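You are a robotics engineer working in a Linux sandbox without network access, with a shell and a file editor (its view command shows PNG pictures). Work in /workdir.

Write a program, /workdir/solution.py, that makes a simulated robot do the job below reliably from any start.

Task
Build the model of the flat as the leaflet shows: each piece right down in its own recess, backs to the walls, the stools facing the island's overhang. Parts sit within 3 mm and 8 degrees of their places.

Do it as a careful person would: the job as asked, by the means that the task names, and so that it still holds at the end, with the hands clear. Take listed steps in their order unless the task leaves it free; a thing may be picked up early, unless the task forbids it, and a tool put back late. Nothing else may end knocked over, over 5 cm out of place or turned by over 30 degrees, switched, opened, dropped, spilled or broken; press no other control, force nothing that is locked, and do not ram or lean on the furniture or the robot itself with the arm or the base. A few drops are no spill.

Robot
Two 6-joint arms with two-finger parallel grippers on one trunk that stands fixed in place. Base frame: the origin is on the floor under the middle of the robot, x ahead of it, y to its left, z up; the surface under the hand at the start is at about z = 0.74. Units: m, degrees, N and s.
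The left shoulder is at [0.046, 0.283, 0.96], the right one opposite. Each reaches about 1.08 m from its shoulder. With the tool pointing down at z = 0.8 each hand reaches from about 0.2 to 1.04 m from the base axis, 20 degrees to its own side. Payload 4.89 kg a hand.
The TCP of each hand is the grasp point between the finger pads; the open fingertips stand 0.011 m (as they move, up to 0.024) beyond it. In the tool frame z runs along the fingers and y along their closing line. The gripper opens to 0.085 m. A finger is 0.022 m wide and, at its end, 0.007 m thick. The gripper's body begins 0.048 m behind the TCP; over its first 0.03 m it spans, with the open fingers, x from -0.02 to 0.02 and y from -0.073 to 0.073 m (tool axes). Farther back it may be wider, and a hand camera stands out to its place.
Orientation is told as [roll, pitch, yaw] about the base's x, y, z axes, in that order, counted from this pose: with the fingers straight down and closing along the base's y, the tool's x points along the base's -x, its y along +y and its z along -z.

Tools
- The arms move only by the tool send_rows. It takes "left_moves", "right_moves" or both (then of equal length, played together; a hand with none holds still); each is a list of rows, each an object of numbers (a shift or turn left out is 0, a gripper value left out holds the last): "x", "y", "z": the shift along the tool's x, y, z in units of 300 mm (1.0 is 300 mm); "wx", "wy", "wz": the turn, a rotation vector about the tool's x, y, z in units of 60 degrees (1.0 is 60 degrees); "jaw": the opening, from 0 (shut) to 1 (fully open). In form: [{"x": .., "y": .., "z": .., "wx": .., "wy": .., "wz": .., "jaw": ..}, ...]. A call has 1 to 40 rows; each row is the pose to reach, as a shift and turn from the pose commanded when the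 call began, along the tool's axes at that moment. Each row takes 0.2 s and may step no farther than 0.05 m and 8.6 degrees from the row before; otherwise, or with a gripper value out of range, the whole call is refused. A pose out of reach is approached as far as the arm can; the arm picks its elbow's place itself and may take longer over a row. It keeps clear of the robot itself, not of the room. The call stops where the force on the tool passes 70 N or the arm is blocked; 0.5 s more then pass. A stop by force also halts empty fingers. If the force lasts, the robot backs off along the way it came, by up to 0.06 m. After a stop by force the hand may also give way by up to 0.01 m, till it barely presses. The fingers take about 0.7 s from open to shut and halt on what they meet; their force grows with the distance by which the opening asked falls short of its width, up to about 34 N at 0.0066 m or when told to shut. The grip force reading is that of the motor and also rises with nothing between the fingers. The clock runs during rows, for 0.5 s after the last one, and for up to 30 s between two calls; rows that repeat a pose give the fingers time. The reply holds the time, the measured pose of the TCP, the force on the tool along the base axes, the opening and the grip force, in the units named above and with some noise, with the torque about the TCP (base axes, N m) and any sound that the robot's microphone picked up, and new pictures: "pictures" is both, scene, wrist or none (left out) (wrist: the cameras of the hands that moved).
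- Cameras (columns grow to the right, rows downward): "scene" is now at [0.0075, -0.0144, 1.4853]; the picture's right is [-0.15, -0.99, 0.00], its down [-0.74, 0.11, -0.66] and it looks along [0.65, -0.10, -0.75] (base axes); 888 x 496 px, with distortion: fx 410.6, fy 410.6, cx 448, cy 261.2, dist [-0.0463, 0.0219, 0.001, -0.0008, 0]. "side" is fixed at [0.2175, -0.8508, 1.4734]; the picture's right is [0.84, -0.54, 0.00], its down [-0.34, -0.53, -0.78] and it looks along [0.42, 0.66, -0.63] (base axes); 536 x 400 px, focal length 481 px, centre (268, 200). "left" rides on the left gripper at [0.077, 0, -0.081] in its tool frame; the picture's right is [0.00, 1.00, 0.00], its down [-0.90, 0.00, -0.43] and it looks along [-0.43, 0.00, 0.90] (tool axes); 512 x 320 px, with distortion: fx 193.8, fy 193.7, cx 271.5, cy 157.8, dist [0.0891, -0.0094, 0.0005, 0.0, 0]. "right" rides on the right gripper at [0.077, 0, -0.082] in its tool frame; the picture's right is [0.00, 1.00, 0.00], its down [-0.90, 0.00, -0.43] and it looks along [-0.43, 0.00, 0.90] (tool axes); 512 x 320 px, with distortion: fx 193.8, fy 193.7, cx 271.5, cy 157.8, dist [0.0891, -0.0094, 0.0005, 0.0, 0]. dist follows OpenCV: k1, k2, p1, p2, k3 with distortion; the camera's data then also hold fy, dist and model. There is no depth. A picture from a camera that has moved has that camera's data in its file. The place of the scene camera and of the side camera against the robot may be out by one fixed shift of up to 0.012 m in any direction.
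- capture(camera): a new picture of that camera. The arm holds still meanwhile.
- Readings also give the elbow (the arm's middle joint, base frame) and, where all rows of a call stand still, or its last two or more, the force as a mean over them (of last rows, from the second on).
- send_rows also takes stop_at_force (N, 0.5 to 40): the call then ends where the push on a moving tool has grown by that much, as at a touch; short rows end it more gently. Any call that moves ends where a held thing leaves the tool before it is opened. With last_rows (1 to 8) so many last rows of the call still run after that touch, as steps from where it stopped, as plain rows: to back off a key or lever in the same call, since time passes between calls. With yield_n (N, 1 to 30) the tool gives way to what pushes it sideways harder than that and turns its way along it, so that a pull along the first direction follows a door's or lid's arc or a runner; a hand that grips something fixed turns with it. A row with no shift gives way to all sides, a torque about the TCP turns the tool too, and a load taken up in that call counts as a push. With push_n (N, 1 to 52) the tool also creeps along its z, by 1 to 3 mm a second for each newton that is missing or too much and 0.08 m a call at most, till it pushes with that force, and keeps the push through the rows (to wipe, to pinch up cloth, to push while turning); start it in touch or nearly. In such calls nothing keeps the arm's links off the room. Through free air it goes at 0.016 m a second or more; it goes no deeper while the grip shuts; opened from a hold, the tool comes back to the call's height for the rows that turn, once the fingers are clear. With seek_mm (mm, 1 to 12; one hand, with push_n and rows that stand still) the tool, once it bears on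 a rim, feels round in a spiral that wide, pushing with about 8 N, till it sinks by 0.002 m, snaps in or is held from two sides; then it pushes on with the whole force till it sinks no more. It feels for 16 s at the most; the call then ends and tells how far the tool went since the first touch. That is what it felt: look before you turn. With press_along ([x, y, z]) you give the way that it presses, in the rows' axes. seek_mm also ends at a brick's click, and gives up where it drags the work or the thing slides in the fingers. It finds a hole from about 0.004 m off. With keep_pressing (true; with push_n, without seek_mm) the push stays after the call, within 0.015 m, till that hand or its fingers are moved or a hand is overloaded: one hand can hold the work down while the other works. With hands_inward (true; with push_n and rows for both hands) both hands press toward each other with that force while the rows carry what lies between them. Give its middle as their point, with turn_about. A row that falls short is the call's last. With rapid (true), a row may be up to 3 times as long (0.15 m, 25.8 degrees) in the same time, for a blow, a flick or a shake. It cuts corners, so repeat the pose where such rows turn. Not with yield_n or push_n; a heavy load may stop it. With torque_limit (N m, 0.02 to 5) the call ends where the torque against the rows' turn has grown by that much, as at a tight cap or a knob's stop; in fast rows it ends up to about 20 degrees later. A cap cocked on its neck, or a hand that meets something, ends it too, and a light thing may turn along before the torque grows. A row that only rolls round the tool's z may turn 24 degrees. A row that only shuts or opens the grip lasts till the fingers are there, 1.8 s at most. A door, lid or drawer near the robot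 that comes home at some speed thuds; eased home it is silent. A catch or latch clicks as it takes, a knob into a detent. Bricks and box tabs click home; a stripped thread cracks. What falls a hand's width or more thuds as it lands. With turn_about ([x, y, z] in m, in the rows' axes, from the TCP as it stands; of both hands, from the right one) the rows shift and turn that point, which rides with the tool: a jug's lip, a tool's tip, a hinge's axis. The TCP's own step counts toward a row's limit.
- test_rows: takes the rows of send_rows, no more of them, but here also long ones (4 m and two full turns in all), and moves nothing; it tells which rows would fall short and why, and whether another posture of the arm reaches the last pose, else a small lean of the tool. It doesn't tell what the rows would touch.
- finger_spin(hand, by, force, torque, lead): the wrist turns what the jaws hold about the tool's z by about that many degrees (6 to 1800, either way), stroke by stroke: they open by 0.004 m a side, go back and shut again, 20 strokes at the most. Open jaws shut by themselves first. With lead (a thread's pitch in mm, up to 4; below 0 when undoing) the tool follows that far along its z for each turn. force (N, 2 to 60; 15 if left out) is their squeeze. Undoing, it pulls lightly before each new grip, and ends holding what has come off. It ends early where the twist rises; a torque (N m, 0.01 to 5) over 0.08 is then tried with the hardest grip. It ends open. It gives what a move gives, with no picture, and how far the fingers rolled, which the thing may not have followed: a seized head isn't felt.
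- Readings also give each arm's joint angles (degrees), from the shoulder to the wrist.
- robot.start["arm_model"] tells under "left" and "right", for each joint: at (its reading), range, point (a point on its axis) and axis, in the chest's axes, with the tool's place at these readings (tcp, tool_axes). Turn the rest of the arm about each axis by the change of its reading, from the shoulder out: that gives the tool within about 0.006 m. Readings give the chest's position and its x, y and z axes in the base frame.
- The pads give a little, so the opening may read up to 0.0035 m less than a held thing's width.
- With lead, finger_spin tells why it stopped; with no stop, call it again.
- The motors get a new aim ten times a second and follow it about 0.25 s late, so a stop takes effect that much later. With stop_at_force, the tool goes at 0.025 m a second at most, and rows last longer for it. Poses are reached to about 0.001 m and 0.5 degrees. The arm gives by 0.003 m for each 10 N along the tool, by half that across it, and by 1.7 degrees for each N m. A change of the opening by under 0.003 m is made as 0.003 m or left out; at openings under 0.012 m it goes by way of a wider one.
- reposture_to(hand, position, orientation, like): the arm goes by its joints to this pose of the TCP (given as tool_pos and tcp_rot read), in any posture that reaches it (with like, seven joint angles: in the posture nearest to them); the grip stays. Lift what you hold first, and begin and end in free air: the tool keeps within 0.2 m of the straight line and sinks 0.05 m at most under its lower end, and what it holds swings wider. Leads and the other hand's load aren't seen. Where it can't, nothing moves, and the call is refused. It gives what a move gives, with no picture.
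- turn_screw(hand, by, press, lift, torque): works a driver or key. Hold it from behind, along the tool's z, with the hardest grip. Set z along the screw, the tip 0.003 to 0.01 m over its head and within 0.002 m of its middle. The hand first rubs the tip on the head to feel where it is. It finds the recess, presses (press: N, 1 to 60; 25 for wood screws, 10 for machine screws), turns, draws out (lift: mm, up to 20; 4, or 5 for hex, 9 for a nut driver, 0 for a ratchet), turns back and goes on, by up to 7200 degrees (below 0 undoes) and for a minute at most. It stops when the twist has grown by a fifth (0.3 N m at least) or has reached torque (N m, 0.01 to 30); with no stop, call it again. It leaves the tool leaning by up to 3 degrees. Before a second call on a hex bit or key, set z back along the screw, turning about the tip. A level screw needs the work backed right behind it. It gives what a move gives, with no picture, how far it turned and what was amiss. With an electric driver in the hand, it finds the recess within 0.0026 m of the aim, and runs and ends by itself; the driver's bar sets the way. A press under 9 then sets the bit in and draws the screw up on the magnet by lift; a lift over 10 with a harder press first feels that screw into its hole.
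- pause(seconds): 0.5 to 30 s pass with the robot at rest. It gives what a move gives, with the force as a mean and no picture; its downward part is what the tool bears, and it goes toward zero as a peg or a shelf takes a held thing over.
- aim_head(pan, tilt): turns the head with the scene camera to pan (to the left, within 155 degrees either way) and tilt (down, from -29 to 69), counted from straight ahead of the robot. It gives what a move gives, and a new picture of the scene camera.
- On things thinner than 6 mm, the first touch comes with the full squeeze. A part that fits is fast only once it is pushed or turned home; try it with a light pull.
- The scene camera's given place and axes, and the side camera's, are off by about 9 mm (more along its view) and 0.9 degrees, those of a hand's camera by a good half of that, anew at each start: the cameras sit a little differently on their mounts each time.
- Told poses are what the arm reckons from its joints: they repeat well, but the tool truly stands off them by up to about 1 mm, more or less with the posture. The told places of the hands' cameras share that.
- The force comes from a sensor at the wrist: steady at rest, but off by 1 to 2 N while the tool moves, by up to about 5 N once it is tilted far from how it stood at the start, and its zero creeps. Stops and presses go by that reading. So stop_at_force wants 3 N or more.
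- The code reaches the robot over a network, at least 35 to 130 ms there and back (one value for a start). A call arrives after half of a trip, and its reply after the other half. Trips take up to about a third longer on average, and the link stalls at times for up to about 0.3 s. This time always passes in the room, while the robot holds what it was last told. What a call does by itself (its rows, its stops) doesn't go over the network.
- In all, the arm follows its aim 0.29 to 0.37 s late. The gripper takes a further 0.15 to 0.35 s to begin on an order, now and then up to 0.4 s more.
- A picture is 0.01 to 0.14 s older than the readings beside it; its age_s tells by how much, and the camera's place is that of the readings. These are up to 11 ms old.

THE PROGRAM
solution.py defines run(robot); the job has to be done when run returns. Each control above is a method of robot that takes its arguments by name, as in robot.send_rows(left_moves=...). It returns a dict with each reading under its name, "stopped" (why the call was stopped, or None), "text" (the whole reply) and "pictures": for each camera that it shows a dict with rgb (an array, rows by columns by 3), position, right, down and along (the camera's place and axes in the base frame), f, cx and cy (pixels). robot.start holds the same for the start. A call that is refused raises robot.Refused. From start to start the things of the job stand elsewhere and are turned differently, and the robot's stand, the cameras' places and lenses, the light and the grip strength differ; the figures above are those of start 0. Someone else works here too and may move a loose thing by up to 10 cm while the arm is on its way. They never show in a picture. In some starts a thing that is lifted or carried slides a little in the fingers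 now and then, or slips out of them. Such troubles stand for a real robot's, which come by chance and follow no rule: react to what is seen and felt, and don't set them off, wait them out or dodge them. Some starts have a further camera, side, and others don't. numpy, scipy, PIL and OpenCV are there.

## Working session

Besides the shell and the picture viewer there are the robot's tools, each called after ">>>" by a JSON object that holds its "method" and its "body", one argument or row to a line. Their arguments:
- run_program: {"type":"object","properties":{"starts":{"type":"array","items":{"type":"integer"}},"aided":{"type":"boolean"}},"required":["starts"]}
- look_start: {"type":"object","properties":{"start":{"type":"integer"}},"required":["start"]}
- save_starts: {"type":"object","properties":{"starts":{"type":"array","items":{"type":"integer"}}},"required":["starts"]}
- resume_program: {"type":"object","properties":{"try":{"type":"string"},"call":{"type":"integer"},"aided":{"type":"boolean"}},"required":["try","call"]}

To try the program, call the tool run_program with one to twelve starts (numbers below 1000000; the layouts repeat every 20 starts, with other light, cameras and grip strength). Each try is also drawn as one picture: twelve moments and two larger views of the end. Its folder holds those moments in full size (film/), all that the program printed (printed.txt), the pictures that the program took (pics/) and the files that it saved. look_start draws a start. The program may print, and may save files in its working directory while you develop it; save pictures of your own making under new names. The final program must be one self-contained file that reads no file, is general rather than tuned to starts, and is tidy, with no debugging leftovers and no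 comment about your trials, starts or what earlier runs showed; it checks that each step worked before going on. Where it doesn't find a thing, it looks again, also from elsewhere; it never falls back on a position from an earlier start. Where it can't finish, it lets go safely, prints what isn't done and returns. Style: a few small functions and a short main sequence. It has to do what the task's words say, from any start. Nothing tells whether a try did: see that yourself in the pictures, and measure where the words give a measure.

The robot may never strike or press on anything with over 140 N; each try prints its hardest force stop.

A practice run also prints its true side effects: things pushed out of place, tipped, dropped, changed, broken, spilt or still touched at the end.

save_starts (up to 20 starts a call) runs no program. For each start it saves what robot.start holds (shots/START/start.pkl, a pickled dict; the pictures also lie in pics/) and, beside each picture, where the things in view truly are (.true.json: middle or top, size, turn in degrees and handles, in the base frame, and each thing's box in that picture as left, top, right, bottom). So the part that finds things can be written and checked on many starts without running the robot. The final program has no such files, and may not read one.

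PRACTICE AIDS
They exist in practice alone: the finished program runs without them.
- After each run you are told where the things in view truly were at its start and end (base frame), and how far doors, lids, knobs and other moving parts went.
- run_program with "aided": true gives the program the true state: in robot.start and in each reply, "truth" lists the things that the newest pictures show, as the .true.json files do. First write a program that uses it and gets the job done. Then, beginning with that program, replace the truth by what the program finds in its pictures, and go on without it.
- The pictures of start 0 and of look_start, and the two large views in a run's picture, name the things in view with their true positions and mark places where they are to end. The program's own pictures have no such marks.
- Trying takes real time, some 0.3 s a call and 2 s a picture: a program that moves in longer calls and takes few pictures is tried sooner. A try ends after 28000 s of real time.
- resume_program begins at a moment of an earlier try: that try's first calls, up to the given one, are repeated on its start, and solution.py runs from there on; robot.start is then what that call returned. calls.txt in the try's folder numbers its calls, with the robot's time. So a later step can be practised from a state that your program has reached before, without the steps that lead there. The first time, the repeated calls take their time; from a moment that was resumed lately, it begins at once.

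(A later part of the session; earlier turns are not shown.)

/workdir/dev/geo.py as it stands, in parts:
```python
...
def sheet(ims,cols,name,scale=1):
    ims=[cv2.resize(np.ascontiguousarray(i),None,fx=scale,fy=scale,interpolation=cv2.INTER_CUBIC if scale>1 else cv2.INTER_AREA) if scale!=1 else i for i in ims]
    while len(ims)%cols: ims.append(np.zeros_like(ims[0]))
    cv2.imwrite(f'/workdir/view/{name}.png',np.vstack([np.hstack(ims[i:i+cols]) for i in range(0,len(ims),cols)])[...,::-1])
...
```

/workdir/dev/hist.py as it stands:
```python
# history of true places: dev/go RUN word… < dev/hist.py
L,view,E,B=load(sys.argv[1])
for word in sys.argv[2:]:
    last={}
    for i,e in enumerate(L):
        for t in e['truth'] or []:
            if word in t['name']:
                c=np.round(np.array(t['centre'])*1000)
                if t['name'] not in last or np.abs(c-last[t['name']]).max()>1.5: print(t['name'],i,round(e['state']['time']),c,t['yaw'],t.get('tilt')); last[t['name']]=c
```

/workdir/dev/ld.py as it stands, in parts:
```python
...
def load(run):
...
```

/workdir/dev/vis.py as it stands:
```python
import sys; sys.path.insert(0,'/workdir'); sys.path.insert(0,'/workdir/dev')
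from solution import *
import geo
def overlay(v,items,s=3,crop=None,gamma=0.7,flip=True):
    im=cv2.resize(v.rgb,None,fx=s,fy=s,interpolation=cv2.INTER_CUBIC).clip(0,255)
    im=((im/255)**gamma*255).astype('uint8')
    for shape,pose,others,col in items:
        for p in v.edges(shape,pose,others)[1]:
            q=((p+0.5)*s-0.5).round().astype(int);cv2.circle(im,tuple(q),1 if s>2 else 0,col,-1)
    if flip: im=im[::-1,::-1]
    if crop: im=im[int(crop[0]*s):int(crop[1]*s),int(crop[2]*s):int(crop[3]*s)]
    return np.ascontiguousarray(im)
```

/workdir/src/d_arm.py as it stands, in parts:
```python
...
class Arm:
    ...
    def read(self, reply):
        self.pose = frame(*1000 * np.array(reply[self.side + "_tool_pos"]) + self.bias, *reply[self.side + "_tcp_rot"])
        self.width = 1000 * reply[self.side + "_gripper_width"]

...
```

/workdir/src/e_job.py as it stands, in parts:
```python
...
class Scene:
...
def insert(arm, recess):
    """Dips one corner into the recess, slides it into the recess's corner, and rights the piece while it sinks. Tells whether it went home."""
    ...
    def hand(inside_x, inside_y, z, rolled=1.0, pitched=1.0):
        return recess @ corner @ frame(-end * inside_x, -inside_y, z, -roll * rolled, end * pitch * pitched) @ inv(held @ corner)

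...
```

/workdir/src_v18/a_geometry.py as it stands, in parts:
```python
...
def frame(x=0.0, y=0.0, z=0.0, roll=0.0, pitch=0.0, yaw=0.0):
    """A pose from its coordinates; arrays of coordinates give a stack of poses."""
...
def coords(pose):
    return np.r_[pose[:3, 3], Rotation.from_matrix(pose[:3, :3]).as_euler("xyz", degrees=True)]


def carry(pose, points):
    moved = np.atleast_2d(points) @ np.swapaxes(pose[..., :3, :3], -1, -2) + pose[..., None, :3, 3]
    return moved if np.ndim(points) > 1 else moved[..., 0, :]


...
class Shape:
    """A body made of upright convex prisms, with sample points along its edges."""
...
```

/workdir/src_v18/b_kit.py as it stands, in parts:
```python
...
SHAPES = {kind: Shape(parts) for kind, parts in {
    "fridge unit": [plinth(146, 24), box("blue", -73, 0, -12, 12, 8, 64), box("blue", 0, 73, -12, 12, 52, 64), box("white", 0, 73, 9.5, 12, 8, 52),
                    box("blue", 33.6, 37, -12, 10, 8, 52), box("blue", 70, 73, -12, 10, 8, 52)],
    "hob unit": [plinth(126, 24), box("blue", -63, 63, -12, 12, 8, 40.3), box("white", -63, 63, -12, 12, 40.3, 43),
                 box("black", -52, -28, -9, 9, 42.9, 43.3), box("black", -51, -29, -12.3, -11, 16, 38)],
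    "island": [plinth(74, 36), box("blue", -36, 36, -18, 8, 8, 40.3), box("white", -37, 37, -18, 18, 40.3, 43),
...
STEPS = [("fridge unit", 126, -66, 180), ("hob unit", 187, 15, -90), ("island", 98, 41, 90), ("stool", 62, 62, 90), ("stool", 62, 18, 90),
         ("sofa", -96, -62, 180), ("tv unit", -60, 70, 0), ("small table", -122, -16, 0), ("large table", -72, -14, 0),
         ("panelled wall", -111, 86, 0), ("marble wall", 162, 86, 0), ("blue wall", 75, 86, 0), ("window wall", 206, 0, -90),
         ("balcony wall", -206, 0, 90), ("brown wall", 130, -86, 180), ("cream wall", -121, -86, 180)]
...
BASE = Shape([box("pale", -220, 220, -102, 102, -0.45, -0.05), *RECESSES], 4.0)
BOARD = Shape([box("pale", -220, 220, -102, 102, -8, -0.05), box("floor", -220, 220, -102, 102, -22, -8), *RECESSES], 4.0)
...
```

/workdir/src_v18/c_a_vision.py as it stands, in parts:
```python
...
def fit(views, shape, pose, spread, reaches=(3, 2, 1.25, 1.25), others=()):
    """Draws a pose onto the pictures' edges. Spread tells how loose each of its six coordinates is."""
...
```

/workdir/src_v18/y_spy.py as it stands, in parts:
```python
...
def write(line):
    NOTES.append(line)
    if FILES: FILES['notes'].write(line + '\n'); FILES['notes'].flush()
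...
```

```bash
cd /workdir; dev/nt 022_start42 715 830; echo; dev/nt 022_start42 925 1010 | tail -32
```

```text
p122  725.7 locate marble wall [ 658.9 -531.2 752.1 -0. 0. -68.5] m0.84 a0.90 g0.51
p122  725.7 truth [0.9 1.8 0.1] yaw 0 tilt 0 0
p122  725.7 seat [223.9 108.8 2.9]
p122  725.7 grip marble wall right [ 0. 0. -84.7 0. 0. 0. ] 22.0
p123  730.9 track [0.9 0. 0. 0.3 0. 0.4] m0.86 a0.93
p123  735.8 shut 7.9 [-0.1 0.2 -0.5]
p124  735.8 gripped [ 0.2 -0.3 -83.7 -0. 0. -0.2] [ 0.3 -0.3 0. ] 1.72
p125  744.7 held [ 0.1 -0. -0.8 -0.2 0.5 0.1] 1.65
p125  744.7 base [ 645.4 -150.2 -86.6] 0.89
p126  748.4 held [ 0.1 -0.1 -0.8 -0.1 0.5 0. ] 1.59
p126  748.4 base [ 645.5 -150.5 -86.6] 0.89
p126  752.4 stop stopped in row 13 (right hand): force [-0.6, -0.2, 0.5]
p126  752.4 touch -2.2 -1.0
p126  758.3 stop stopped in row 8 (right hand): force [-1.2, 2.0, 0.8]
p126  758.3 down -8.2
p128  768.5 locate marble wall [ 741.4 -304. 754.1 -0. 0. -87.2] m0.91 a0.83 g0.53
p128  768.5 truth [1.4 1. 0.1] yaw 0 tilt 0 0
p128  768.5 seat [3.2 1. 0.9]
p128  768.5 seat [3.2 1. 0.9]
p130  778.5 locate blue wall [614. 214.8 752. 0. 0. -67. ] m0.67 a0.67 g0.65
p130  778.5 truth [1. 0.8 0.1] yaw 0 tilt 0 0
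p130  778.5 seat [445. 107.9 3. ]
p130  778.5 grip blue wall right [ -0. -0. -84.7 0. 0. -180. ] 22.0
p131  786.2 track [-1. -1. 0. -0.5 0. -0.2] m0.67 a0.88
p131  791.1 shut 7.9 [-0.3 0.6 0.3]
p132  791.1 gripped [ -0.9 0.2 -84.9 0.1 -0. 179.9] [-0.1 0.2 0. ] 1.12
p133  804.2 held [ -2.5 0.3 -1.8 -0. -12. 0.1] 0.52
p133  804.2 base [ 644.9 -147.5 -86.6] 0.96
p134  809.9 held [ -2.3 -0. 2.8 -0. -11.1 0. ] 0.52
p134  809.9 base [ 644.7 -147.5 -86.6] 0.96
p134  811.4 stop stopped in row 2 (right hand): force [0.1, 0.5, 0.4]
p134  811.4 touch 19.8 -1.0
p135  814.9 held [ -2.5 -0.1 -2. 0.1 -11.9 -0.1] 0.75
p135  814.9 base [ 645. -146.8 -86.6] 0.91
p136  820.1 held [ -2.5 -0.1 -2. 0.1 -11.9 -0.1] 1.0
p136  820.1 base [ 644.7 -146.9 -86.6] 0.96
p136  821.5 stop stopped in row 2 (right hand): force [1.5, -0.6, 1.2]
p136  821.5 touch 14.9 -1.0
p136  823.0 TROUBLE blue wall: it does not go into its recess

p156  928.3 locate stool [ 710.6 -206.2 754. 0. 0. 3.1] m0.81 a0.79 g0.41
p156  928.3 truth [0.6 0.8 0. ] yaw 0 tilt 0 0
p156  928.3 seat [0.3 1.2 1. ]
p156  928.3 seat [0.3 1.2 1. ]
p158  935.9 locate island [ 691.5 -242.8 754.1 -0. -0. 3.1] m0.86 a0.83 g0.52
p158  935.9 truth [1.5 1.2 0.6] yaw 0 tilt 0 0
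p158  935.9 seat [0.1 0.7 0.9]
p158  935.9 seat [0.1 0.7 0.9]
p160  943.9 locate hob unit [ 670.8 -333.4 754.2 0. -0. -176.5] m0.86 a0.74 g0.52
p160  943.9 truth [0.8 1.8 0.8] yaw 1 tilt 0 0
p160  943.9 seat [0.1 0.9 0.8]
p160  943.9 seat [0.1 0.9 0.8]
p162  952.2 locate fridge unit [ 586.8 -277.5 754.2 0. -0. 93.4] m0.93 a0.91 g0.83
p162  952.2 truth [0.8 1.5 0.2] yaw 0 tilt 0 0
p162  952.2 seat [1. 0.5 0.8]
p162  952.2 seat [1. 0.5 0.8]
p164  960.9 locate blue wall [ 462. -280.7 744. -90. 0. 98.4] m0.93 a0.87 g0.93
p164  960.9 truth [ 0.4 1.4 -0. ] yaw -180 tilt 90 90
p164  960.9 seat [124.6 363.2 95.1]
p164  960.9 seat [124.6 363.2 95.1]
p164  960.9 hand over left 5.0 5.4 70.0 [ 429.3 -285.6 757.6 0. 1.8 -171.6] [498.8 94.6 828.7 -9. -43.4 -77.1] [ 506. 71.2 833.3 -44.1 0.2 -179.8]
p164  990.1 shut 70.0 [-0.2 -0.2 0. ]
```

```bash
cd /workdir; dev/nt 022_start42 1770 1900 | grep -v "seat \["; dev/go 022_start42 base blue marble < dev/hist.py
```

```text
p268 1773.8 locate hob unit [ 670.8 -332.8 754.2 0. 0. -176.6] m0.87 a0.80 g0.64
p268 1773.8 truth [0.8 1.3 0.8] yaw 0 tilt 0 0
p270 1782.4 grey 0.48
p270 1782.4 locate marble wall [ 458.3 -298.6 740.1 0. 0. -101. ] m0.91 a0.90 g0.81
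p270 1782.4 truth [1.3 1.4 0.1] yaw 0 tilt 0 0
p270 1782.4 grip marble wall right [ 0. 0. -84.7 0. 0. 0. ] 22.0
p271 1794.2 track [ 0.3 0.6 0. -0. -0. -0.1] m0.93 a0.97
p271 1799.9 shut 7.9 [ 0.4 0.1 -0.3]
p272 1799.9 gripped [ -0.1 0.6 -84.4 0.1 0. -0. ] [0.5 0.6 0. ] 1.43
p273 1812.0 held [ 0.1 0. -0.3 0.1 0.3 -0.1] 1.53
p273 1812.0 base [ 644.7 -143.3 -86.7] 0.84
p273 1815.0 stop stopped in row 6 (right hand): force [-0.9, -0.8, 1.5]
p273 1815.0 TROUBLE marble wall: the right arm was stopped: stopped in row 6 (right hand): force 
p273 1831.5 stop stopped in row 13 (right hand): force [-1.0, -0.2, 0.7]
p273 1831.5 set down [ 476.2 -355.5 740.2 0.1 0. -90.2]
p275 1844.0 locate cream wall [552.2 -31.6 754.1 -0. -0. 93.6] m0.90 a0.92 g0.57
p275 1844.0 truth [1.2 1.4 0.2] yaw 180 tilt 0 0
p277 1853.4 locate brown wall [ 567.5 -281.6 754. -0. 0. 93.2] m0.91 a0.76 g0.64
p279 1863.2 locate balcony wall [632.5 59. 754. 0. -0. 2.7] m0.89 a0.69 g0.59
p279 1863.2 truth [0.5 2. 0.1] yaw -1 tilt 0 0
p281 1872.6 locate blue wall [ 735.1 -218.7 754. -0. 0. -86.7] m0.79 a0.74 g0.61
p281 1872.6 truth [0.1 0.3 0.1] yaw -180 tilt 0 0
p281 1872.6 base [ 644.8 -147.2 -86.6] 0.85
p283 1882.2 grey 0.48
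p283 1882.2 locate marble wall [ 475.9 -354. 740.1 -0. -0. -90.4] m0.89 a0.88 g0.78
p283 1882.2 truth [0.9 2. 0.2] yaw 180 tilt 0 0
p285 1892.7 locate panelled wall [724. -30. 754. 0. -0. -87.1] m0.89 a0.80 g0.56
p285 1892.7 truth [1. 2. 0.1] yaw -1 tilt 0 0
model base 0 6 [ 644. -148.  751.] -86.0 0
blue model wall 0 6 [613. 214. 792.] -67.0 0
blue model wall 133 804 [ 734. -203.  874.] -87.0 0
blue model wall 134 810 [ 734. -210.  802.] -87.0 12
blue model wall 135 815 [ 734. -210.  869.] -87.0 11
blue model wall 136 820 [ 734. -210.  803.] -86.0 12
blue model wall 137 846 [ 422. -288.  744.] -82.0 90
blue model wall 165 1049 [501. 137. 780.] 20.0 0
blue model wall 169 1077 [ 734. -217.  892.] 94.0 0
blue model wall 170 1082 [ 734. -218.  822.] 94.0 0
blue model wall 171 1100 [ 735. -219.  794.] 93.0 0
blue model wall 309 2012 [ 735. -217.  794.] 94.0 0
blue model wall 312 2058 [ 730. -218.  794.] 93.0 6
blue model wall 320 2128 [ 834. -447.  780.] 114.0 0
blue model wall 358 2364 [ 734. -218.  891.] -86.0 0
blue model wall 359 2369 [ 734. -219.  821.] -86.0 0
blue model wall 360 2386 [ 734. -219.  794.] -86.0 0
marble model wall 0 6 [ 658. -533.  792.] -68.0 0
marble model wall 125 745 [ 740. -306.  854.] -86.0 0
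marble model wall 126 748 [ 741. -308.  822.] -86.0 0
marble model wall 127 764 [ 740. -305.  794.] -87.0 0
marble model wall 249 1629 [ 457. -300.  780.] -101.0 0
marble model wall 273 1812 [ 740. -303.  891.] 94.0 0
marble model wall 274 1840 [ 475. -356.  780.] 90.0 0
marble model wall 308 2006 [ 741. -305.  890.] 93.0 0
marble model wall 309 2012 [ 741. -300.  821.] 93.0 0
marble model wall 310 2023 [ 741. -300.  891.] 94.0 0
marble model wall 311 2028 [ 741. -300.  821.] 94.0 1
marble model wall 312 2058 [ 443. -299.  780.] 88.0 0
marble model wall 346 2277 [ 438. -305.  780.] 94.0 0
marble model wall 350 2304 [ 740. -303.  855.] 94.0 1
marble model wall 351 2308 [ 741. -304.  820.] 93.0 0
marble model wall 352 2323 [ 740. -304.  794.] 93.0 0
```

```bash
cd /workdir; dev/go <<'E'
L,view,E,B=load('022_start42')
ims=[]
for i in (132,133,134):
    v=view(i); t=[t for t in L[i]['truth'] if 'blue' in t['name']][0]
    print(i,coords(v.hand),t['centre'],t['yaw'],t.get('tilt'), carry(inv(v.hand),np.array(t['centre'])*1000), L[i]['state']['left_gripper_width'],L[i]['state']['right_gripper_width'])
    ims.append(overlay(v,[],2,None))
geo.sheet(ims,2,'a')
E
```

```text
132 [613.4 216.4 837.    0.5  -0.1 113.1] [0.613, 0.214, 0.792] -67.0 0 [ -2.1   1.  -45. ] 0.0851 0.0079
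133 [ 735.8 -219.   936.4    0.     0.2   93.4] [0.734, -0.203, 0.874] -87.0 0 [ 16.3   0.8 -62.3] 0.0851 0.0079
134 [ 735.  -212.9  866.4    0.2   11.8   93.4] [0.734, -0.21, 0.802] -87.0 12 [ 16.1   0.7 -62.4] 0.0851 0.0079
```

View /workdir/view/a.png

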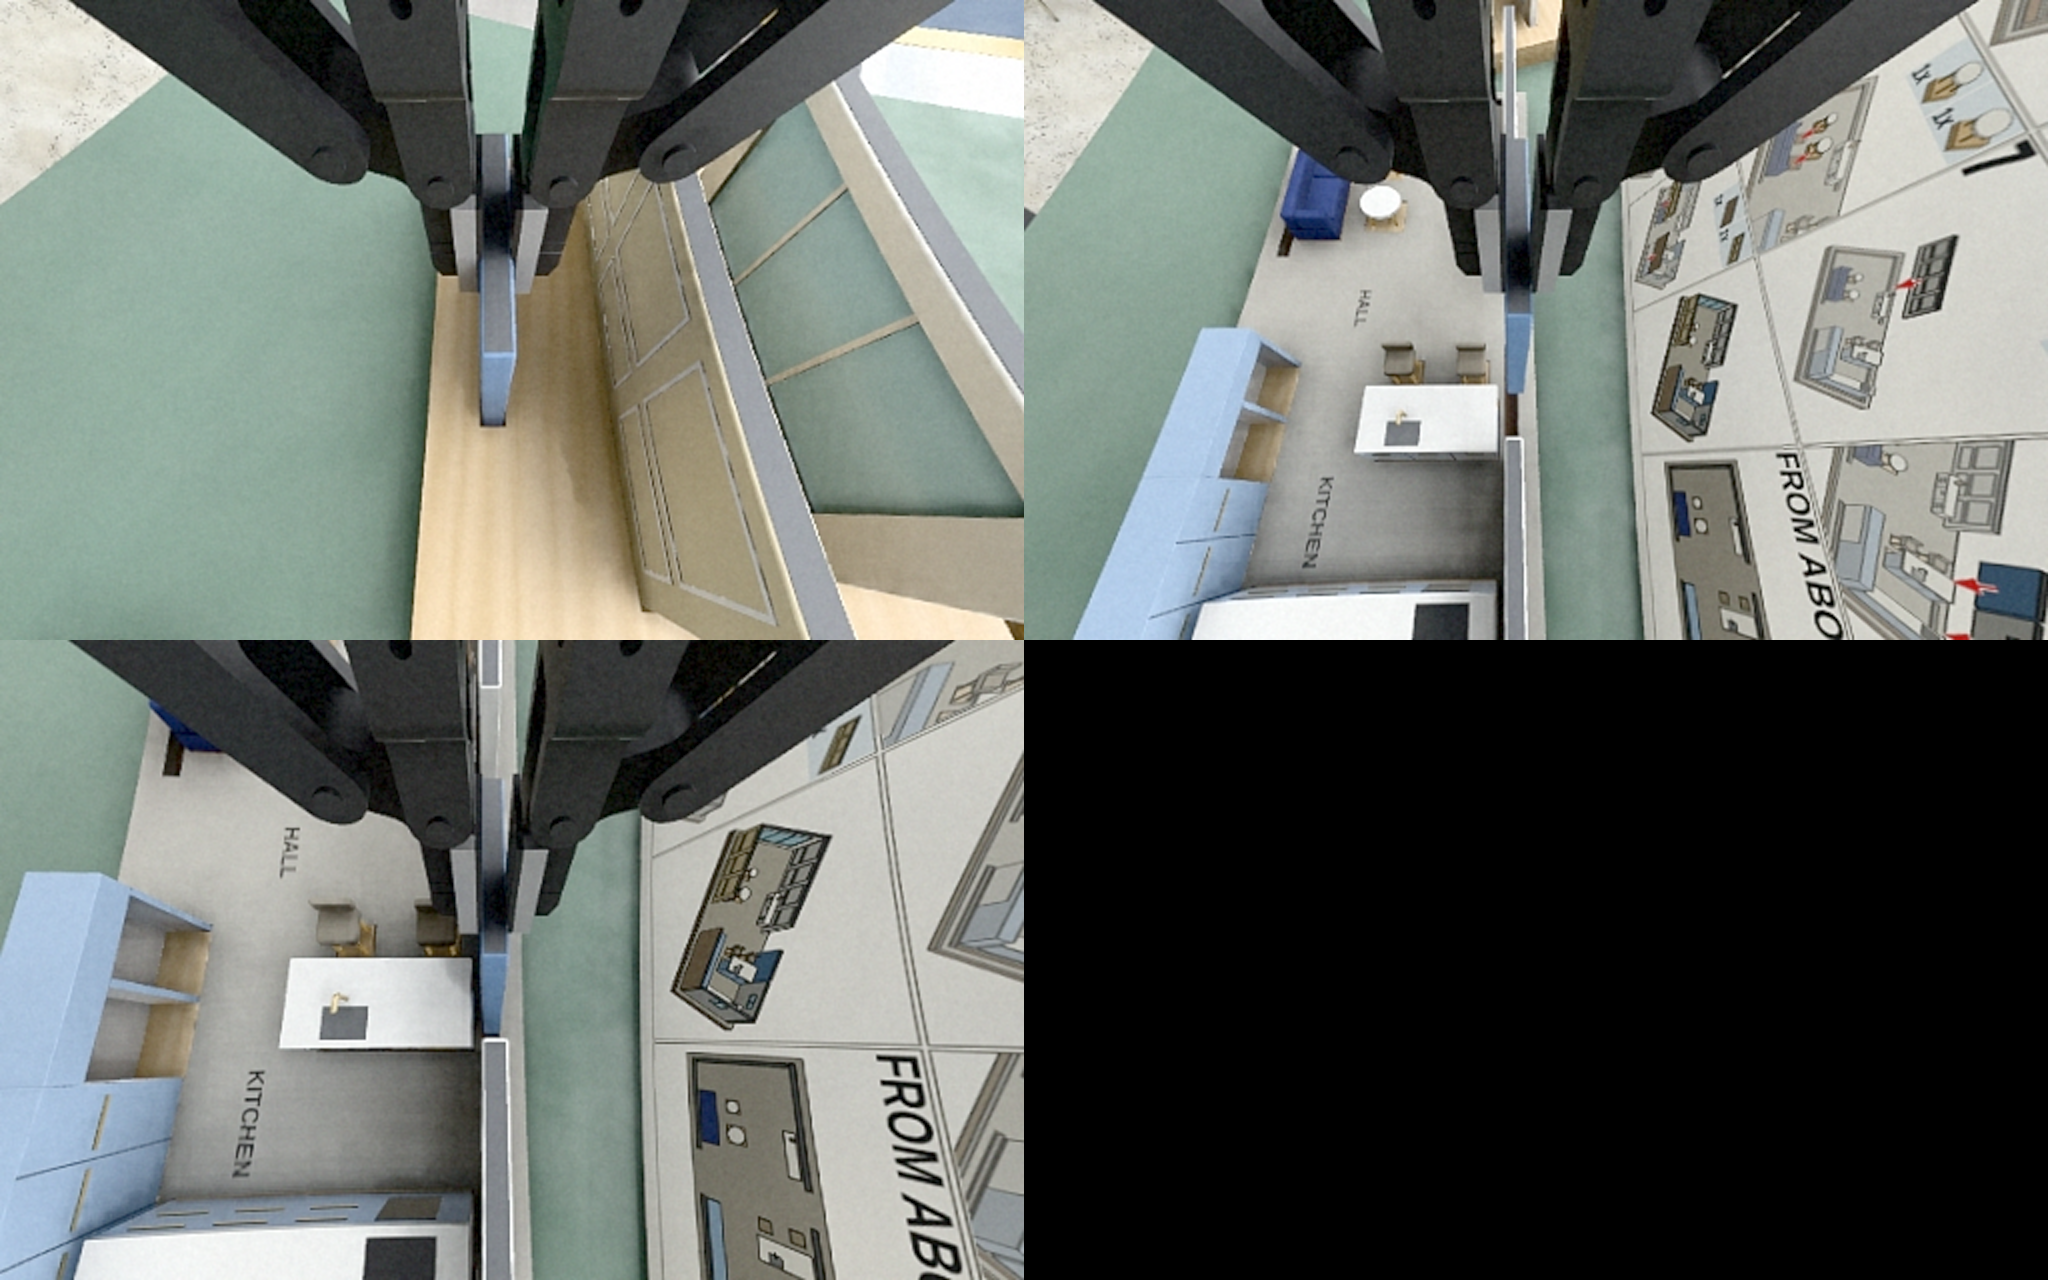

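```bash
cd /workdir; dev/go <<'E'
L,view,E,B=load('022_start42')
ims=[]
for i,b in ((125,frame(645.4,-150.2,761.7,0,0,-86.6)),(273,frame(644.7,-143.3,761.7,0,0,-86.7))):
    v=view(i); e=[e for e in E if e['pics'][1]<i and e['kind']=='marble wall'][-1]
    oth=[o for o in e['others'] if o[0] is not BOARD]
    print(coords([o for o in e['others'] if o[0] is BOARD][0][1]))
    ims.append(overlay(v,[(BOARD,b,oth,(255,0,0))],3,(130,0,400,320)))
geo.sheet(ims,2,'a')
E
grep -h " base \[" runs/022_start42/notes.txt | awk '{print $1,$4,$5,$6,$7}' | tr '\n' ';' | cut -c1-2500
```

```text
[ 643.  -149.2  763.     0.     0.   -86.4]
[ 644.5 -146.8  763.     0.     0.   -86.5]
6.6 656.6 -133.9 762. 0.;96.9 644.2 -147.8 -86.3] 0.81;142.3 644.8 -146.9 -86.5] 0.97;144.9 644.8 -147. -86.6] 0.98;193.1 644.9 -147.3 -86.5] 0.98;197.9 644.8 -146.8 -86.6] 0.95;246.6 644.4 -147. -86.6] 0.98;249.4 644.5 -146.9 -86.6] 0.97;277.7 644.6 -147. -86.6] 0.89;295.1 644.4 -147. -86.6] 0.98;298.8 644.1 -147.3 -86.6] 0.98;347.3 644.6 -146.6 -86.6] 0.93;350.3 644.2 -146.9 -86.6] 0.94;475.4 643.9 -147.1 -86.8] 0.92;478.1 644.1 -147. -86.6] 0.97;528.0 643.9 -146.8 -86.6] 0.93;530.5 644.1 -147. -86.5] 0.93;577.1 644.4 -147. -86.6] 0.95;579.6 644.2 -147. -86.7] 0.93;627.0 644.3 -147. -86.6] 0.97;629.6 644.5 -147. -86.6] 0.97;688.5 643.3 -149.2 -86.5] 0.74;692.4 643. -149.2 -86.4] 0.74;744.7 645.4 -150.2 -86.6] 0.89;748.4 645.5 -150.5 -86.6] 0.89;804.2 644.9 -147.5 -86.6] 0.96;809.9 644.7 -147.5 -86.6] 0.96;814.9 645. -146.8 -86.6] 0.91;820.1 644.7 -146.9 -86.6] 0.96;1077.0 645. -146.6 -86.6] 0.93;1082.3 644.9 -146.9 -86.7] 0.96;1135.4 644.8 -147.5 -86.6] 0.97;1140.7 644.9 -147.3 -86.6] 0.8;1195.5 642.9 -148.5 -86.4] 0.96;1200.8 642.9 -148.4 -86.5] 0.94;1257.3 644.8 -147. -86.6] 0.87;1262.6 645. -147.2 -86.5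] 0.9;1317.0 644.7 -147.3 -86.6] 0.95;1322.2 644.6 -147.3 -86.7] 0.92;1502.7 644.8 -147.3 -86.6] 0.87;1591.2 645. -147.2 -86.6] 0.92;1661.4 644.8 -147. -86.6] 0.86;1748.8 644.6 -146.9 -86.4] 0.83;1753.5 644.5 -146.8 -86.5] 0.93;1812.0 644.7 -143.3 -86.7] 0.84;1872.6 644.8 -147.2 -86.6] 0.85;2006.2 644.6 -143.2 -86.6] 0.82;2011.7 645.1 -143.2 -86.6] 0.92;2023.3 644.7 -143.4 -86.5] 0.95;2028.5 645.3 -143.4 -86.7] 0.92;2081.3 644.3 -147.3 -86.7] 0.82;2091.0 644.7 -147. -86.6] 0.85;2304.3 645.2 -146.9 -86.6] 0.92;2308.2 645.1 -147.2 -86.6] 0.95;2363.5 645.1 -146.9 -86.6] 0.95;2368.8 644.6 -146.9 -86.6] 0.93;2423.2 644.8 -147. -86.6] 0.97;2428.5 644.9 -147.1 -86.6] 0.96;Traceback (most recent call last):
  File "/tmp/go_1332.py", line 10, in <module>
    geo.sheet(ims,2,'a')
    ~~~~~~~~~^^^^^^^^^^^
  File "/workdir/dev/geo.py", line 23, in sheet
    cv2.imwrite(f'/workdir/view/{name}.png',np.vstack([np.hstack(ims[i:i+cols]) for i in range(0,len(ims),cols)])[...,::-1])
    ~~~~~~~~~~~^^^^^^^^^^^^^^^^^^^^^^^^^^^^^^^^^^^^^^^^^^^^^^^^^^^^^^^^^^^^^^^^^^^^^^^^^^^^^^^^^^^^^^^^^^^^^^^^^^^^^^^^^^^^^
cv2.error: OpenCV(4.12.0) /io/opencv/modules/imgcodecs/src/loadsave.cpp:1146: error: (-215:Assertion failed) !_img.empty() in function 'imwrite'
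```

```bash
cd /workdir; grep -n "def overlay" -A16 dev/vis.py; grep "mount\|align" runs/022_start42/notes.txt; dev/go <<'E'
L,view,E,B=load('022_start42')
ims=[]
for i,b in ((125,frame(645.4,-150.2,763,0,0,-86.6)),(273,frame(644.7,-143.3,763,0,0,-86.7)),(350,frame(645.2,-146.9,763,0,0,-86.6))):
    v=view(i); e=[e for e in E if e['pics'][1]<i and e['kind']=='marble wall'][-1]
    oth=[o for o in e['others'] if o[0] is not BOARD]
    print(L[i]['cam'],coords(v.hand))
    ims.append(overlay(v,[(BOARD,b,oth,(255,0,0))],2))
geo.sheet(ims,2,'a')
E
```

```text
4:def overlay(v,items,s=3,crop=None,gamma=0.7,flip=True):
5-    im=cv2.resize(v.rgb,None,fx=s,fy=s,interpolation=cv2.INTER_CUBIC).clip(0,255)
6-    im=((im/255)**gamma*255).astype('uint8')
7-    for shape,pose,others,col in items:
8-        for p in v.edges(shape,pose,others)[1]:
9-            q=((p+0.5)*s-0.5).round().astype(int);cv2.circle(im,tuple(q),1 if s>2 else 0,col,-1)
10-    if flip: im=im[::-1,::-1]
11-    if crop: im=im[int(crop[0]*s):int(crop[1]*s),int(crop[2]*s):int(crop[3]*s)]
12-    return np.ascontiguousarray(im)
  26.2 mount left [-7.3  0.   4.9  0.   0.  -0.1] [ 642.9 -148.4  763.1    0.     0.   -86.4] 0.98
  26.2 align left [-76.9  -0.3  81.6 154.5  -0.   90. ] [-1.1 -0.   0.4]
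  48.1 mount right [ 4.4  8.   9.7 -0.2  0.1  0.1] [ 644.7 -147.1  762.9   -0.     0.   -86.5] 0.97
  48.1 align right [-77.8   0.   80.8 154.5  -0.   90.1] [0.2 1.2 0.2]
right [ 740.7 -305.7  898.1   -0.     0.2  -86.6]
right [ 740.1 -302.7  935.8    0.    -0.1  -86.4]
right [ 740.6 -301.1  900.6    0.1   -0.3  -86.4]
```

View /workdir/view/a.png

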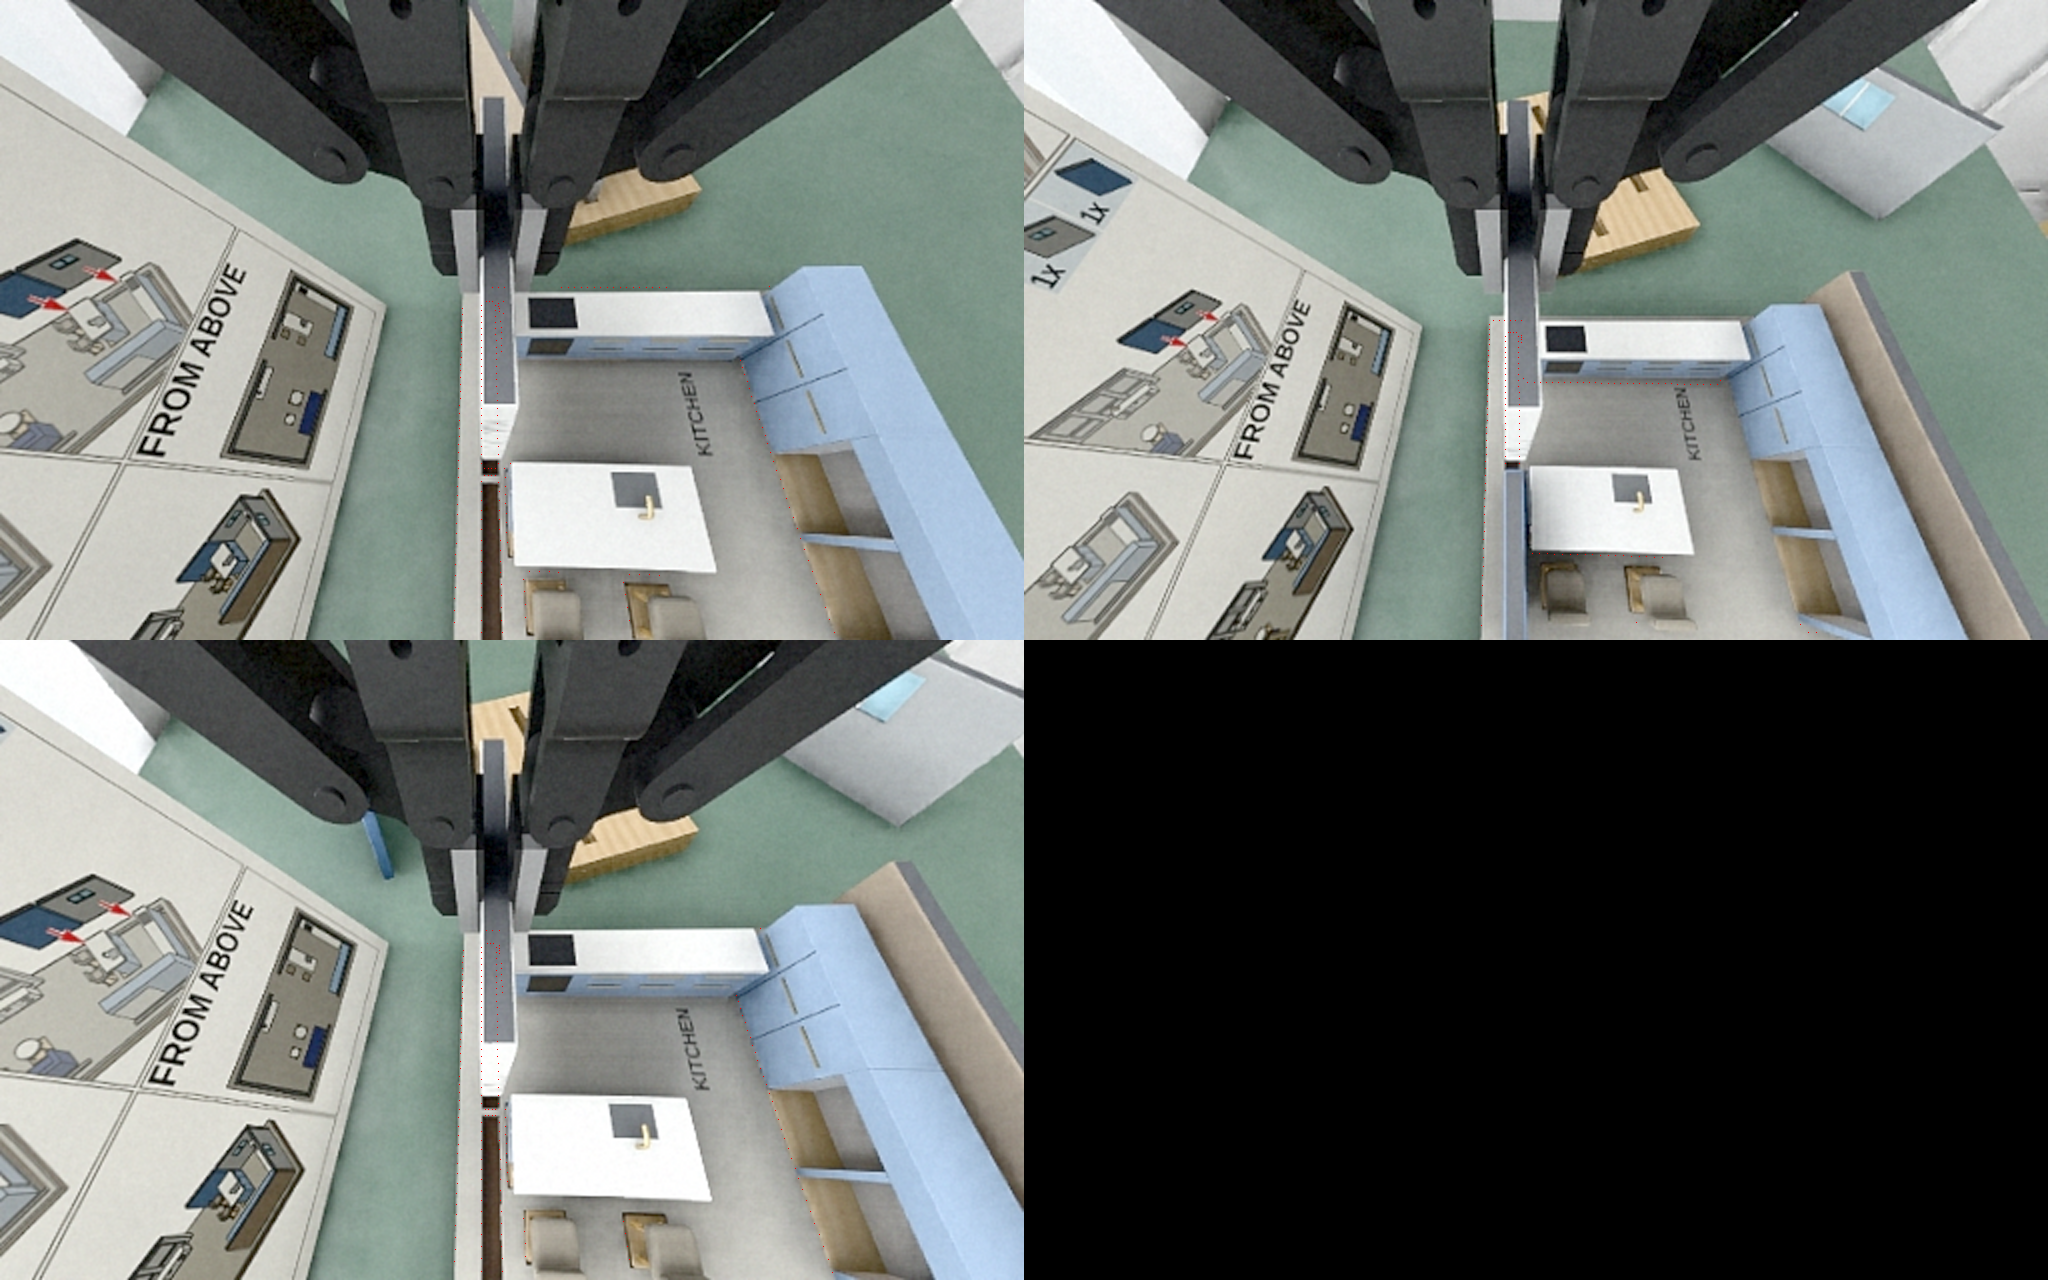

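```bash
cd /workdir; cat > dev/w7.py <<'E'
# base fit in the measuring pictures: board alone against board with seated furniture
import glob
rng=np.random.default_rng(1)
def furnished(members):
    return Shape(BOARD.parts+[(c,carry(at,np.insert(o,2,0,1))[:,:2],z0+at[2,3],z1+at[2,3],r) for s,at in members for c,o,z0,z1,r in s.parts],4.0)
res=[]; tt=[0,0]
for run in sys.argv[1:]:
    L,view,E,B=load(run); pic=0; lines=open(f'runs/{run}/notes.txt').read().split('\n')
    t0=[t for t in L[0]['truth'] if 'base' in t['name']][0]
    for l in lines:
        w=l.split()
        if w[:1]==['pic']: pic=int(w[1])
        if w[1:2]!=['held']: continue
        e=[e for e in E if e['pics'][1]<pic][-1]; v=view(pic); T=L[pic]['truth']
        tb=[t for t in T if 'base' in t['name']]; tp=[t for t in T if t['name'].replace('model ','').replace(' model','')==e['kind']]
        if not tb or np.abs(np.array(tb[0]['centre'])-t0['centre']).max()>0.0011: continue
        old=[o for o in e['others'] if o[0] is BOARD][0][1]; ref=B[L[pic]['cam']]
        others=[o for o in e['others'] if o[0] is not BOARD]
        S=SHAPES[e['kind']]
        if tp:
            t=min(tp,key=lambda t:norm(np.array(t['centre'])*1000-v.hand[:3,3])); held=[(S,frame(*np.array(t['centre'])*1000,0,0,t['yaw'])@frame(*-S.middle))]
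        else: held=[]
        members=[(s,inv(old)@p) for s,p in others if s in SHAPES.values() and s.high[1]>5 and abs((inv(old)@p)[2,3]+8)<0.01]
        rest=[(s,p) for s,p in others if not(s in SHAPES.values() and s.high[1]>5 and abs((inv(old)@p)[2,3]+8)<0.01)]
        prior=ref@frame(*rng.normal(size=2)*1.5,0,0,0,rng.normal()*0.2); out=[]
        k=[s for s in STEPS if s[0]==e['kind']][0]; rec=np.array([k[1],k[2],0.])
        for j,(shape,oth) in enumerate(((BOARD,others+held),(None,rest+held))):
            t=time.time(); shape=shape or furnished(members)
            b,a=fit([v],shape,prior,[4,4,0.02,0.003,0.003,1],(5,3,2,1.25),oth); tt[j]+=time.time()-t
            b2=fit([v],BASE,b,[1,1,0.3,0.1,0.1,0.3],(1.25,),others+held)[0]
            out+=[*(carry(inv(ref)@b2,rec)-rec)[:2],a]
        res.append(out)
        if np.abs(np.array(out)[[0,1,3,4]]).max()>1.3: print(run,pic,e['kind'],np.round(out,2).tolist())
res=np.abs(res); np.set_printoptions(precision=2); print(len(res),tt); print(np.percentile(res,[1,50,90,99,100],axis=0))
E
OMP_NUM_THREADS=1 timeout 560 dev/go 022_start42 022_start40 022_start41 022_start47 022_start48 < dev/w7.py > /tmp/a.txt & OMP_NUM_THREADS=1 timeout 560 dev/go 022_start49 022_start50 022_start53 022_start57 018_start15 018_start16 < dev/w7.py; wait; cat /tmp/a.txt
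```

```text
022_start49 60 stool [-0.08, -0.42, 0.94, -2.66, -0.42, 0.55]
022_start49 234 brown wall [-1.59, -1.32, 0.55, 0.15, -0.28, 0.63]
022_start50 116 blue wall [0.1, 0.22, 0.65, 3.49, 0.16, 0.54]
022_start53 102 small table [3.4, 0.55, 0.62, 0.36, 0.57, 0.83]
022_start53 141 window wall [0.37, -1.46, 0.95, 0.35, -1.4, 0.79]
022_start53 157 brown wall [0.35, -1.43, 0.54, 0.33, -1.34, 0.62]
022_start53 225 cream wall [0.47, -1.45, 0.69, -0.01, -0.39, 0.82]
022_start57 75 tv unit [-0.22, -1.35, 0.95, -0.14, -1.35, 0.71]
018_start16 117 blue wall [-0.97, -0.21, 0.92, 3.46, -0.18, 0.52]
018_start16 192 panelled wall [0.35, 1.84, 0.82, 0.12, 1.7, 0.83]
018_start16 193 panelled wall [0.37, 1.83, 0.79, 0.19, 1.8, 0.82]
018_start16 198 panelled wall [0.84, 1.98, 0.86, 0.82, 1.97, 0.8]
018_start16 199 panelled wall [0.07, 2.42, 0.79, 0.08, 2.42, 0.73]
228 [12.894205093383789, 43.091525077819824]
[[0.   0.01 0.5  0.01 0.01 0.54]
 [0.22 0.31 0.92 0.21 0.32 0.75]
 [0.66 0.99 0.97 0.59 0.98 0.92]
 [0.97 1.84 0.99 2.17 1.77 0.98]
 [3.4  2.42 0.99 3.49 2.42 0.99]]
022_start42 60 stool [-0.39, -0.26, 0.93, -4.21, -0.25, 0.47]
022_start42 134 blue wall [1.48, -0.25, 0.94, 0.61, -0.25, 0.71]
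022_start42 273 marble wall [-3.49, -0.32, 0.85, 0.65, -0.28, 0.88]
022_start42 308 marble wall [-3.73, -0.09, 0.83, 0.77, -0.17, 0.86]
022_start42 309 marble wall [1.67, 0.17, 0.86, 0.22, 0.16, 0.77]
022_start42 310 marble wall [-3.01, 0.05, 0.65, 0.08, 0.0, 0.82]
022_start40 117 blue wall [-4.33, -0.84, 0.86, 0.21, -0.82, 0.79]
022_start40 125 window wall [0.19, -1.45, 0.88, 0.19, -1.33, 0.82]
022_start40 126 window wall [-0.04, -1.72, 0.68, -0.22, -1.33, 0.68]
022_start40 141 brown wall [-1.17, -2.76, 0.51, -0.04, -0.51, 0.76]
022_start40 142 brown wall [2.33, 0.28, 0.58, -0.32, -0.41, 0.68]
022_start41 44 island [3.04, 0.84, 0.85, 2.99, 0.67, 0.48]
022_start41 116 blue wall [-1.75, 0.25, 0.85, -0.82, 0.25, 0.7]
022_start41 178 cream wall [-0.71, -1.33, 0.62, -0.7, -0.8, 0.68]
022_start41 235 panelled wall [-0.34, -0.51, 0.88, -1.52, -0.76, 0.73]
022_start47 109 marble wall [3.07, 0.08, 0.94, -0.11, -0.01, 0.71]
022_start48 52 stool [-0.36, -1.36, 0.96, -0.6, -1.36, 0.69]
022_start48 53 stool [-0.31, -1.63, 0.97, -0.43, -1.61, 0.71]
022_start48 60 stool [-0.5, -1.78, 0.94, -0.48, -1.79, 0.75]
022_start48 61 stool [-1.04, -1.73, 0.93, -1.1, -1.8, 0.74]
022_start48 68 sofa [-0.47, -2.36, 0.94, -0.47, -2.36, 0.94]
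022_start48 69 sofa [-0.7, -2.4, 0.86, -0.7, -2.4, 0.86]
022_start48 84 small table [-0.63, -2.41, 0.77, -0.6, -2.41, 0.64]
022_start48 85 small table [-0.46, -2.43, 0.89, -0.45, -2.44, 0.71]
022_start48 92 large table [-1.12, -2.24, 0.68, -0.56, -2.23, 0.6]
022_start48 93 large table [-0.56, -2.12, 0.85, -0.31, -2.14, 0.61]
022_start48 118 panelled wall [-1.36, -2.32, 0.9, -1.42, -2.33, 0.82]
022_start48 119 panelled wall [-0.9, -2.34, 0.96, -1.16, -2.41, 0.81]
022_start48 150 balcony wall [-0.65, -2.37, 0.94, -0.67, -2.37, 0.82]
022_start48 151 balcony wall [-0.87, -2.34, 0.84, -0.87, -2.34, 0.76]
022_start48 242 cream wall [-0.55, -2.17, 0.92, -0.66, -2.17, 0.81]
022_start48 243 cream wall [-0.68, -1.72, 0.66, -0.48, -2.27, 0.75]
022_start48 320 blue wall [-1.08, -1.12, 0.93, -1.41, -1.18, 0.81]
193 [10.673661947250366, 38.42584204673767]
[[0.01 0.01 0.56 0.01 0.   0.57]
 [0.29 0.36 0.93 0.25 0.37 0.77]
 [1.01 1.31 0.97 0.93 1.14 0.9 ]
 [3.51 2.41 0.98 1.63 2.41 0.98]
 [4.33 2.76 0.99 4.21 2.44 0.98]]
```

```bash
cd /workdir; python - <<'E'
s=open('dev/w7.py').read()
s=s.replace("b,a=fit([v],shape,prior,[4,4,0.02,0.003,0.003,1],(5,3,2,1.25),oth);","b,a=max((fit([v],shape,prior@frame(x),[4,4,0.02,0.003,0.003,1],r,oth) for x,r in ((0,(2,1.5,1.25)),(-3,(3,2,1.25)),(3,(3,2,1.25)),(0,(5,3,2,1.25)))),key=lambda q:q[1]);")
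s=s.replace("if np.abs(np.array(out)[[0,1,3,4]]).max()>1.3","if np.abs(np.array(out)[[0,3]]).max()>1.5 or abs(out[1]-out[4])>1")
open('dev/w7.py','w').write(s)
E
OMP_NUM_THREADS=1 timeout 560 dev/go 022_start42 022_start40 022_start41 022_start47 022_start48 < dev/w7.py > /tmp/a.txt & OMP_NUM_THREADS=1 timeout 560 dev/go 022_start49 022_start50 022_start53 022_start57 018_start15 018_start16 < dev/w7.py; wait; cat /tmp/a.txt
```

```text
022_start50 140 brown wall [4.25, 0.35, 0.6, -0.43, 0.34, 0.6]
022_start57 143 brown wall [4.07, -0.91, 0.64, 0.01, -0.89, 0.63]
022_start57 151 cream wall [-3.8, -0.59, 0.71, 0.19, -0.59, 0.63]
018_start15 150 brown wall [0.74, 0.93, 0.55, 0.04, -0.65, 0.77]
018_start16 179 balcony wall [-0.49, -2.72, 0.61, -0.18, 0.46, 0.68]
228 [39.842761278152466, 122.13481545448303]
[[0.01 0.01 0.54 0.01 0.01 0.58]
 [0.24 0.32 0.92 0.22 0.32 0.75]
 [0.66 0.97 0.97 0.56 0.97 0.92]
 [3.03 2.06 0.99 0.82 1.77 0.98]
 [4.25 2.72 0.99 0.86 2.42 0.99]]
022_start42 61 stool [-2.65, -0.66, 0.95, -0.03, -0.65, 0.71]
022_start42 309 marble wall [1.67, 0.17, 0.86, 0.22, 0.16, 0.77]
022_start40 141 brown wall [-2.81, -2.87, 0.59, -0.04, -0.51, 0.76]
022_start41 44 island [-0.68, 0.85, 0.9, 1.9, 0.58, 0.52]
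022_start41 60 stool [0.81, 1.01, 0.71, 1.61, 0.97, 0.65]
022_start41 235 panelled wall [-2.26, -0.45, 0.9, -1.59, -0.79, 0.73]
022_start47 60 stool [-3.12, -0.05, 0.9, -0.18, -0.06, 0.82]
022_start48 243 cream wall [-1.79, 1.18, 0.76, -0.32, -2.11, 0.76]
193 [32.49117040634155, 106.58827590942383]
[[0.01 0.01 0.58 0.01 0.01 0.57]
 [0.28 0.36 0.93 0.25 0.35 0.77]
 [0.95 1.18 0.97 0.93 1.14 0.9 ]
 [2.66 2.41 0.98 1.59 2.41 0.98]
 [3.12 2.87 0.99 1.9  2.44 0.98]]
```

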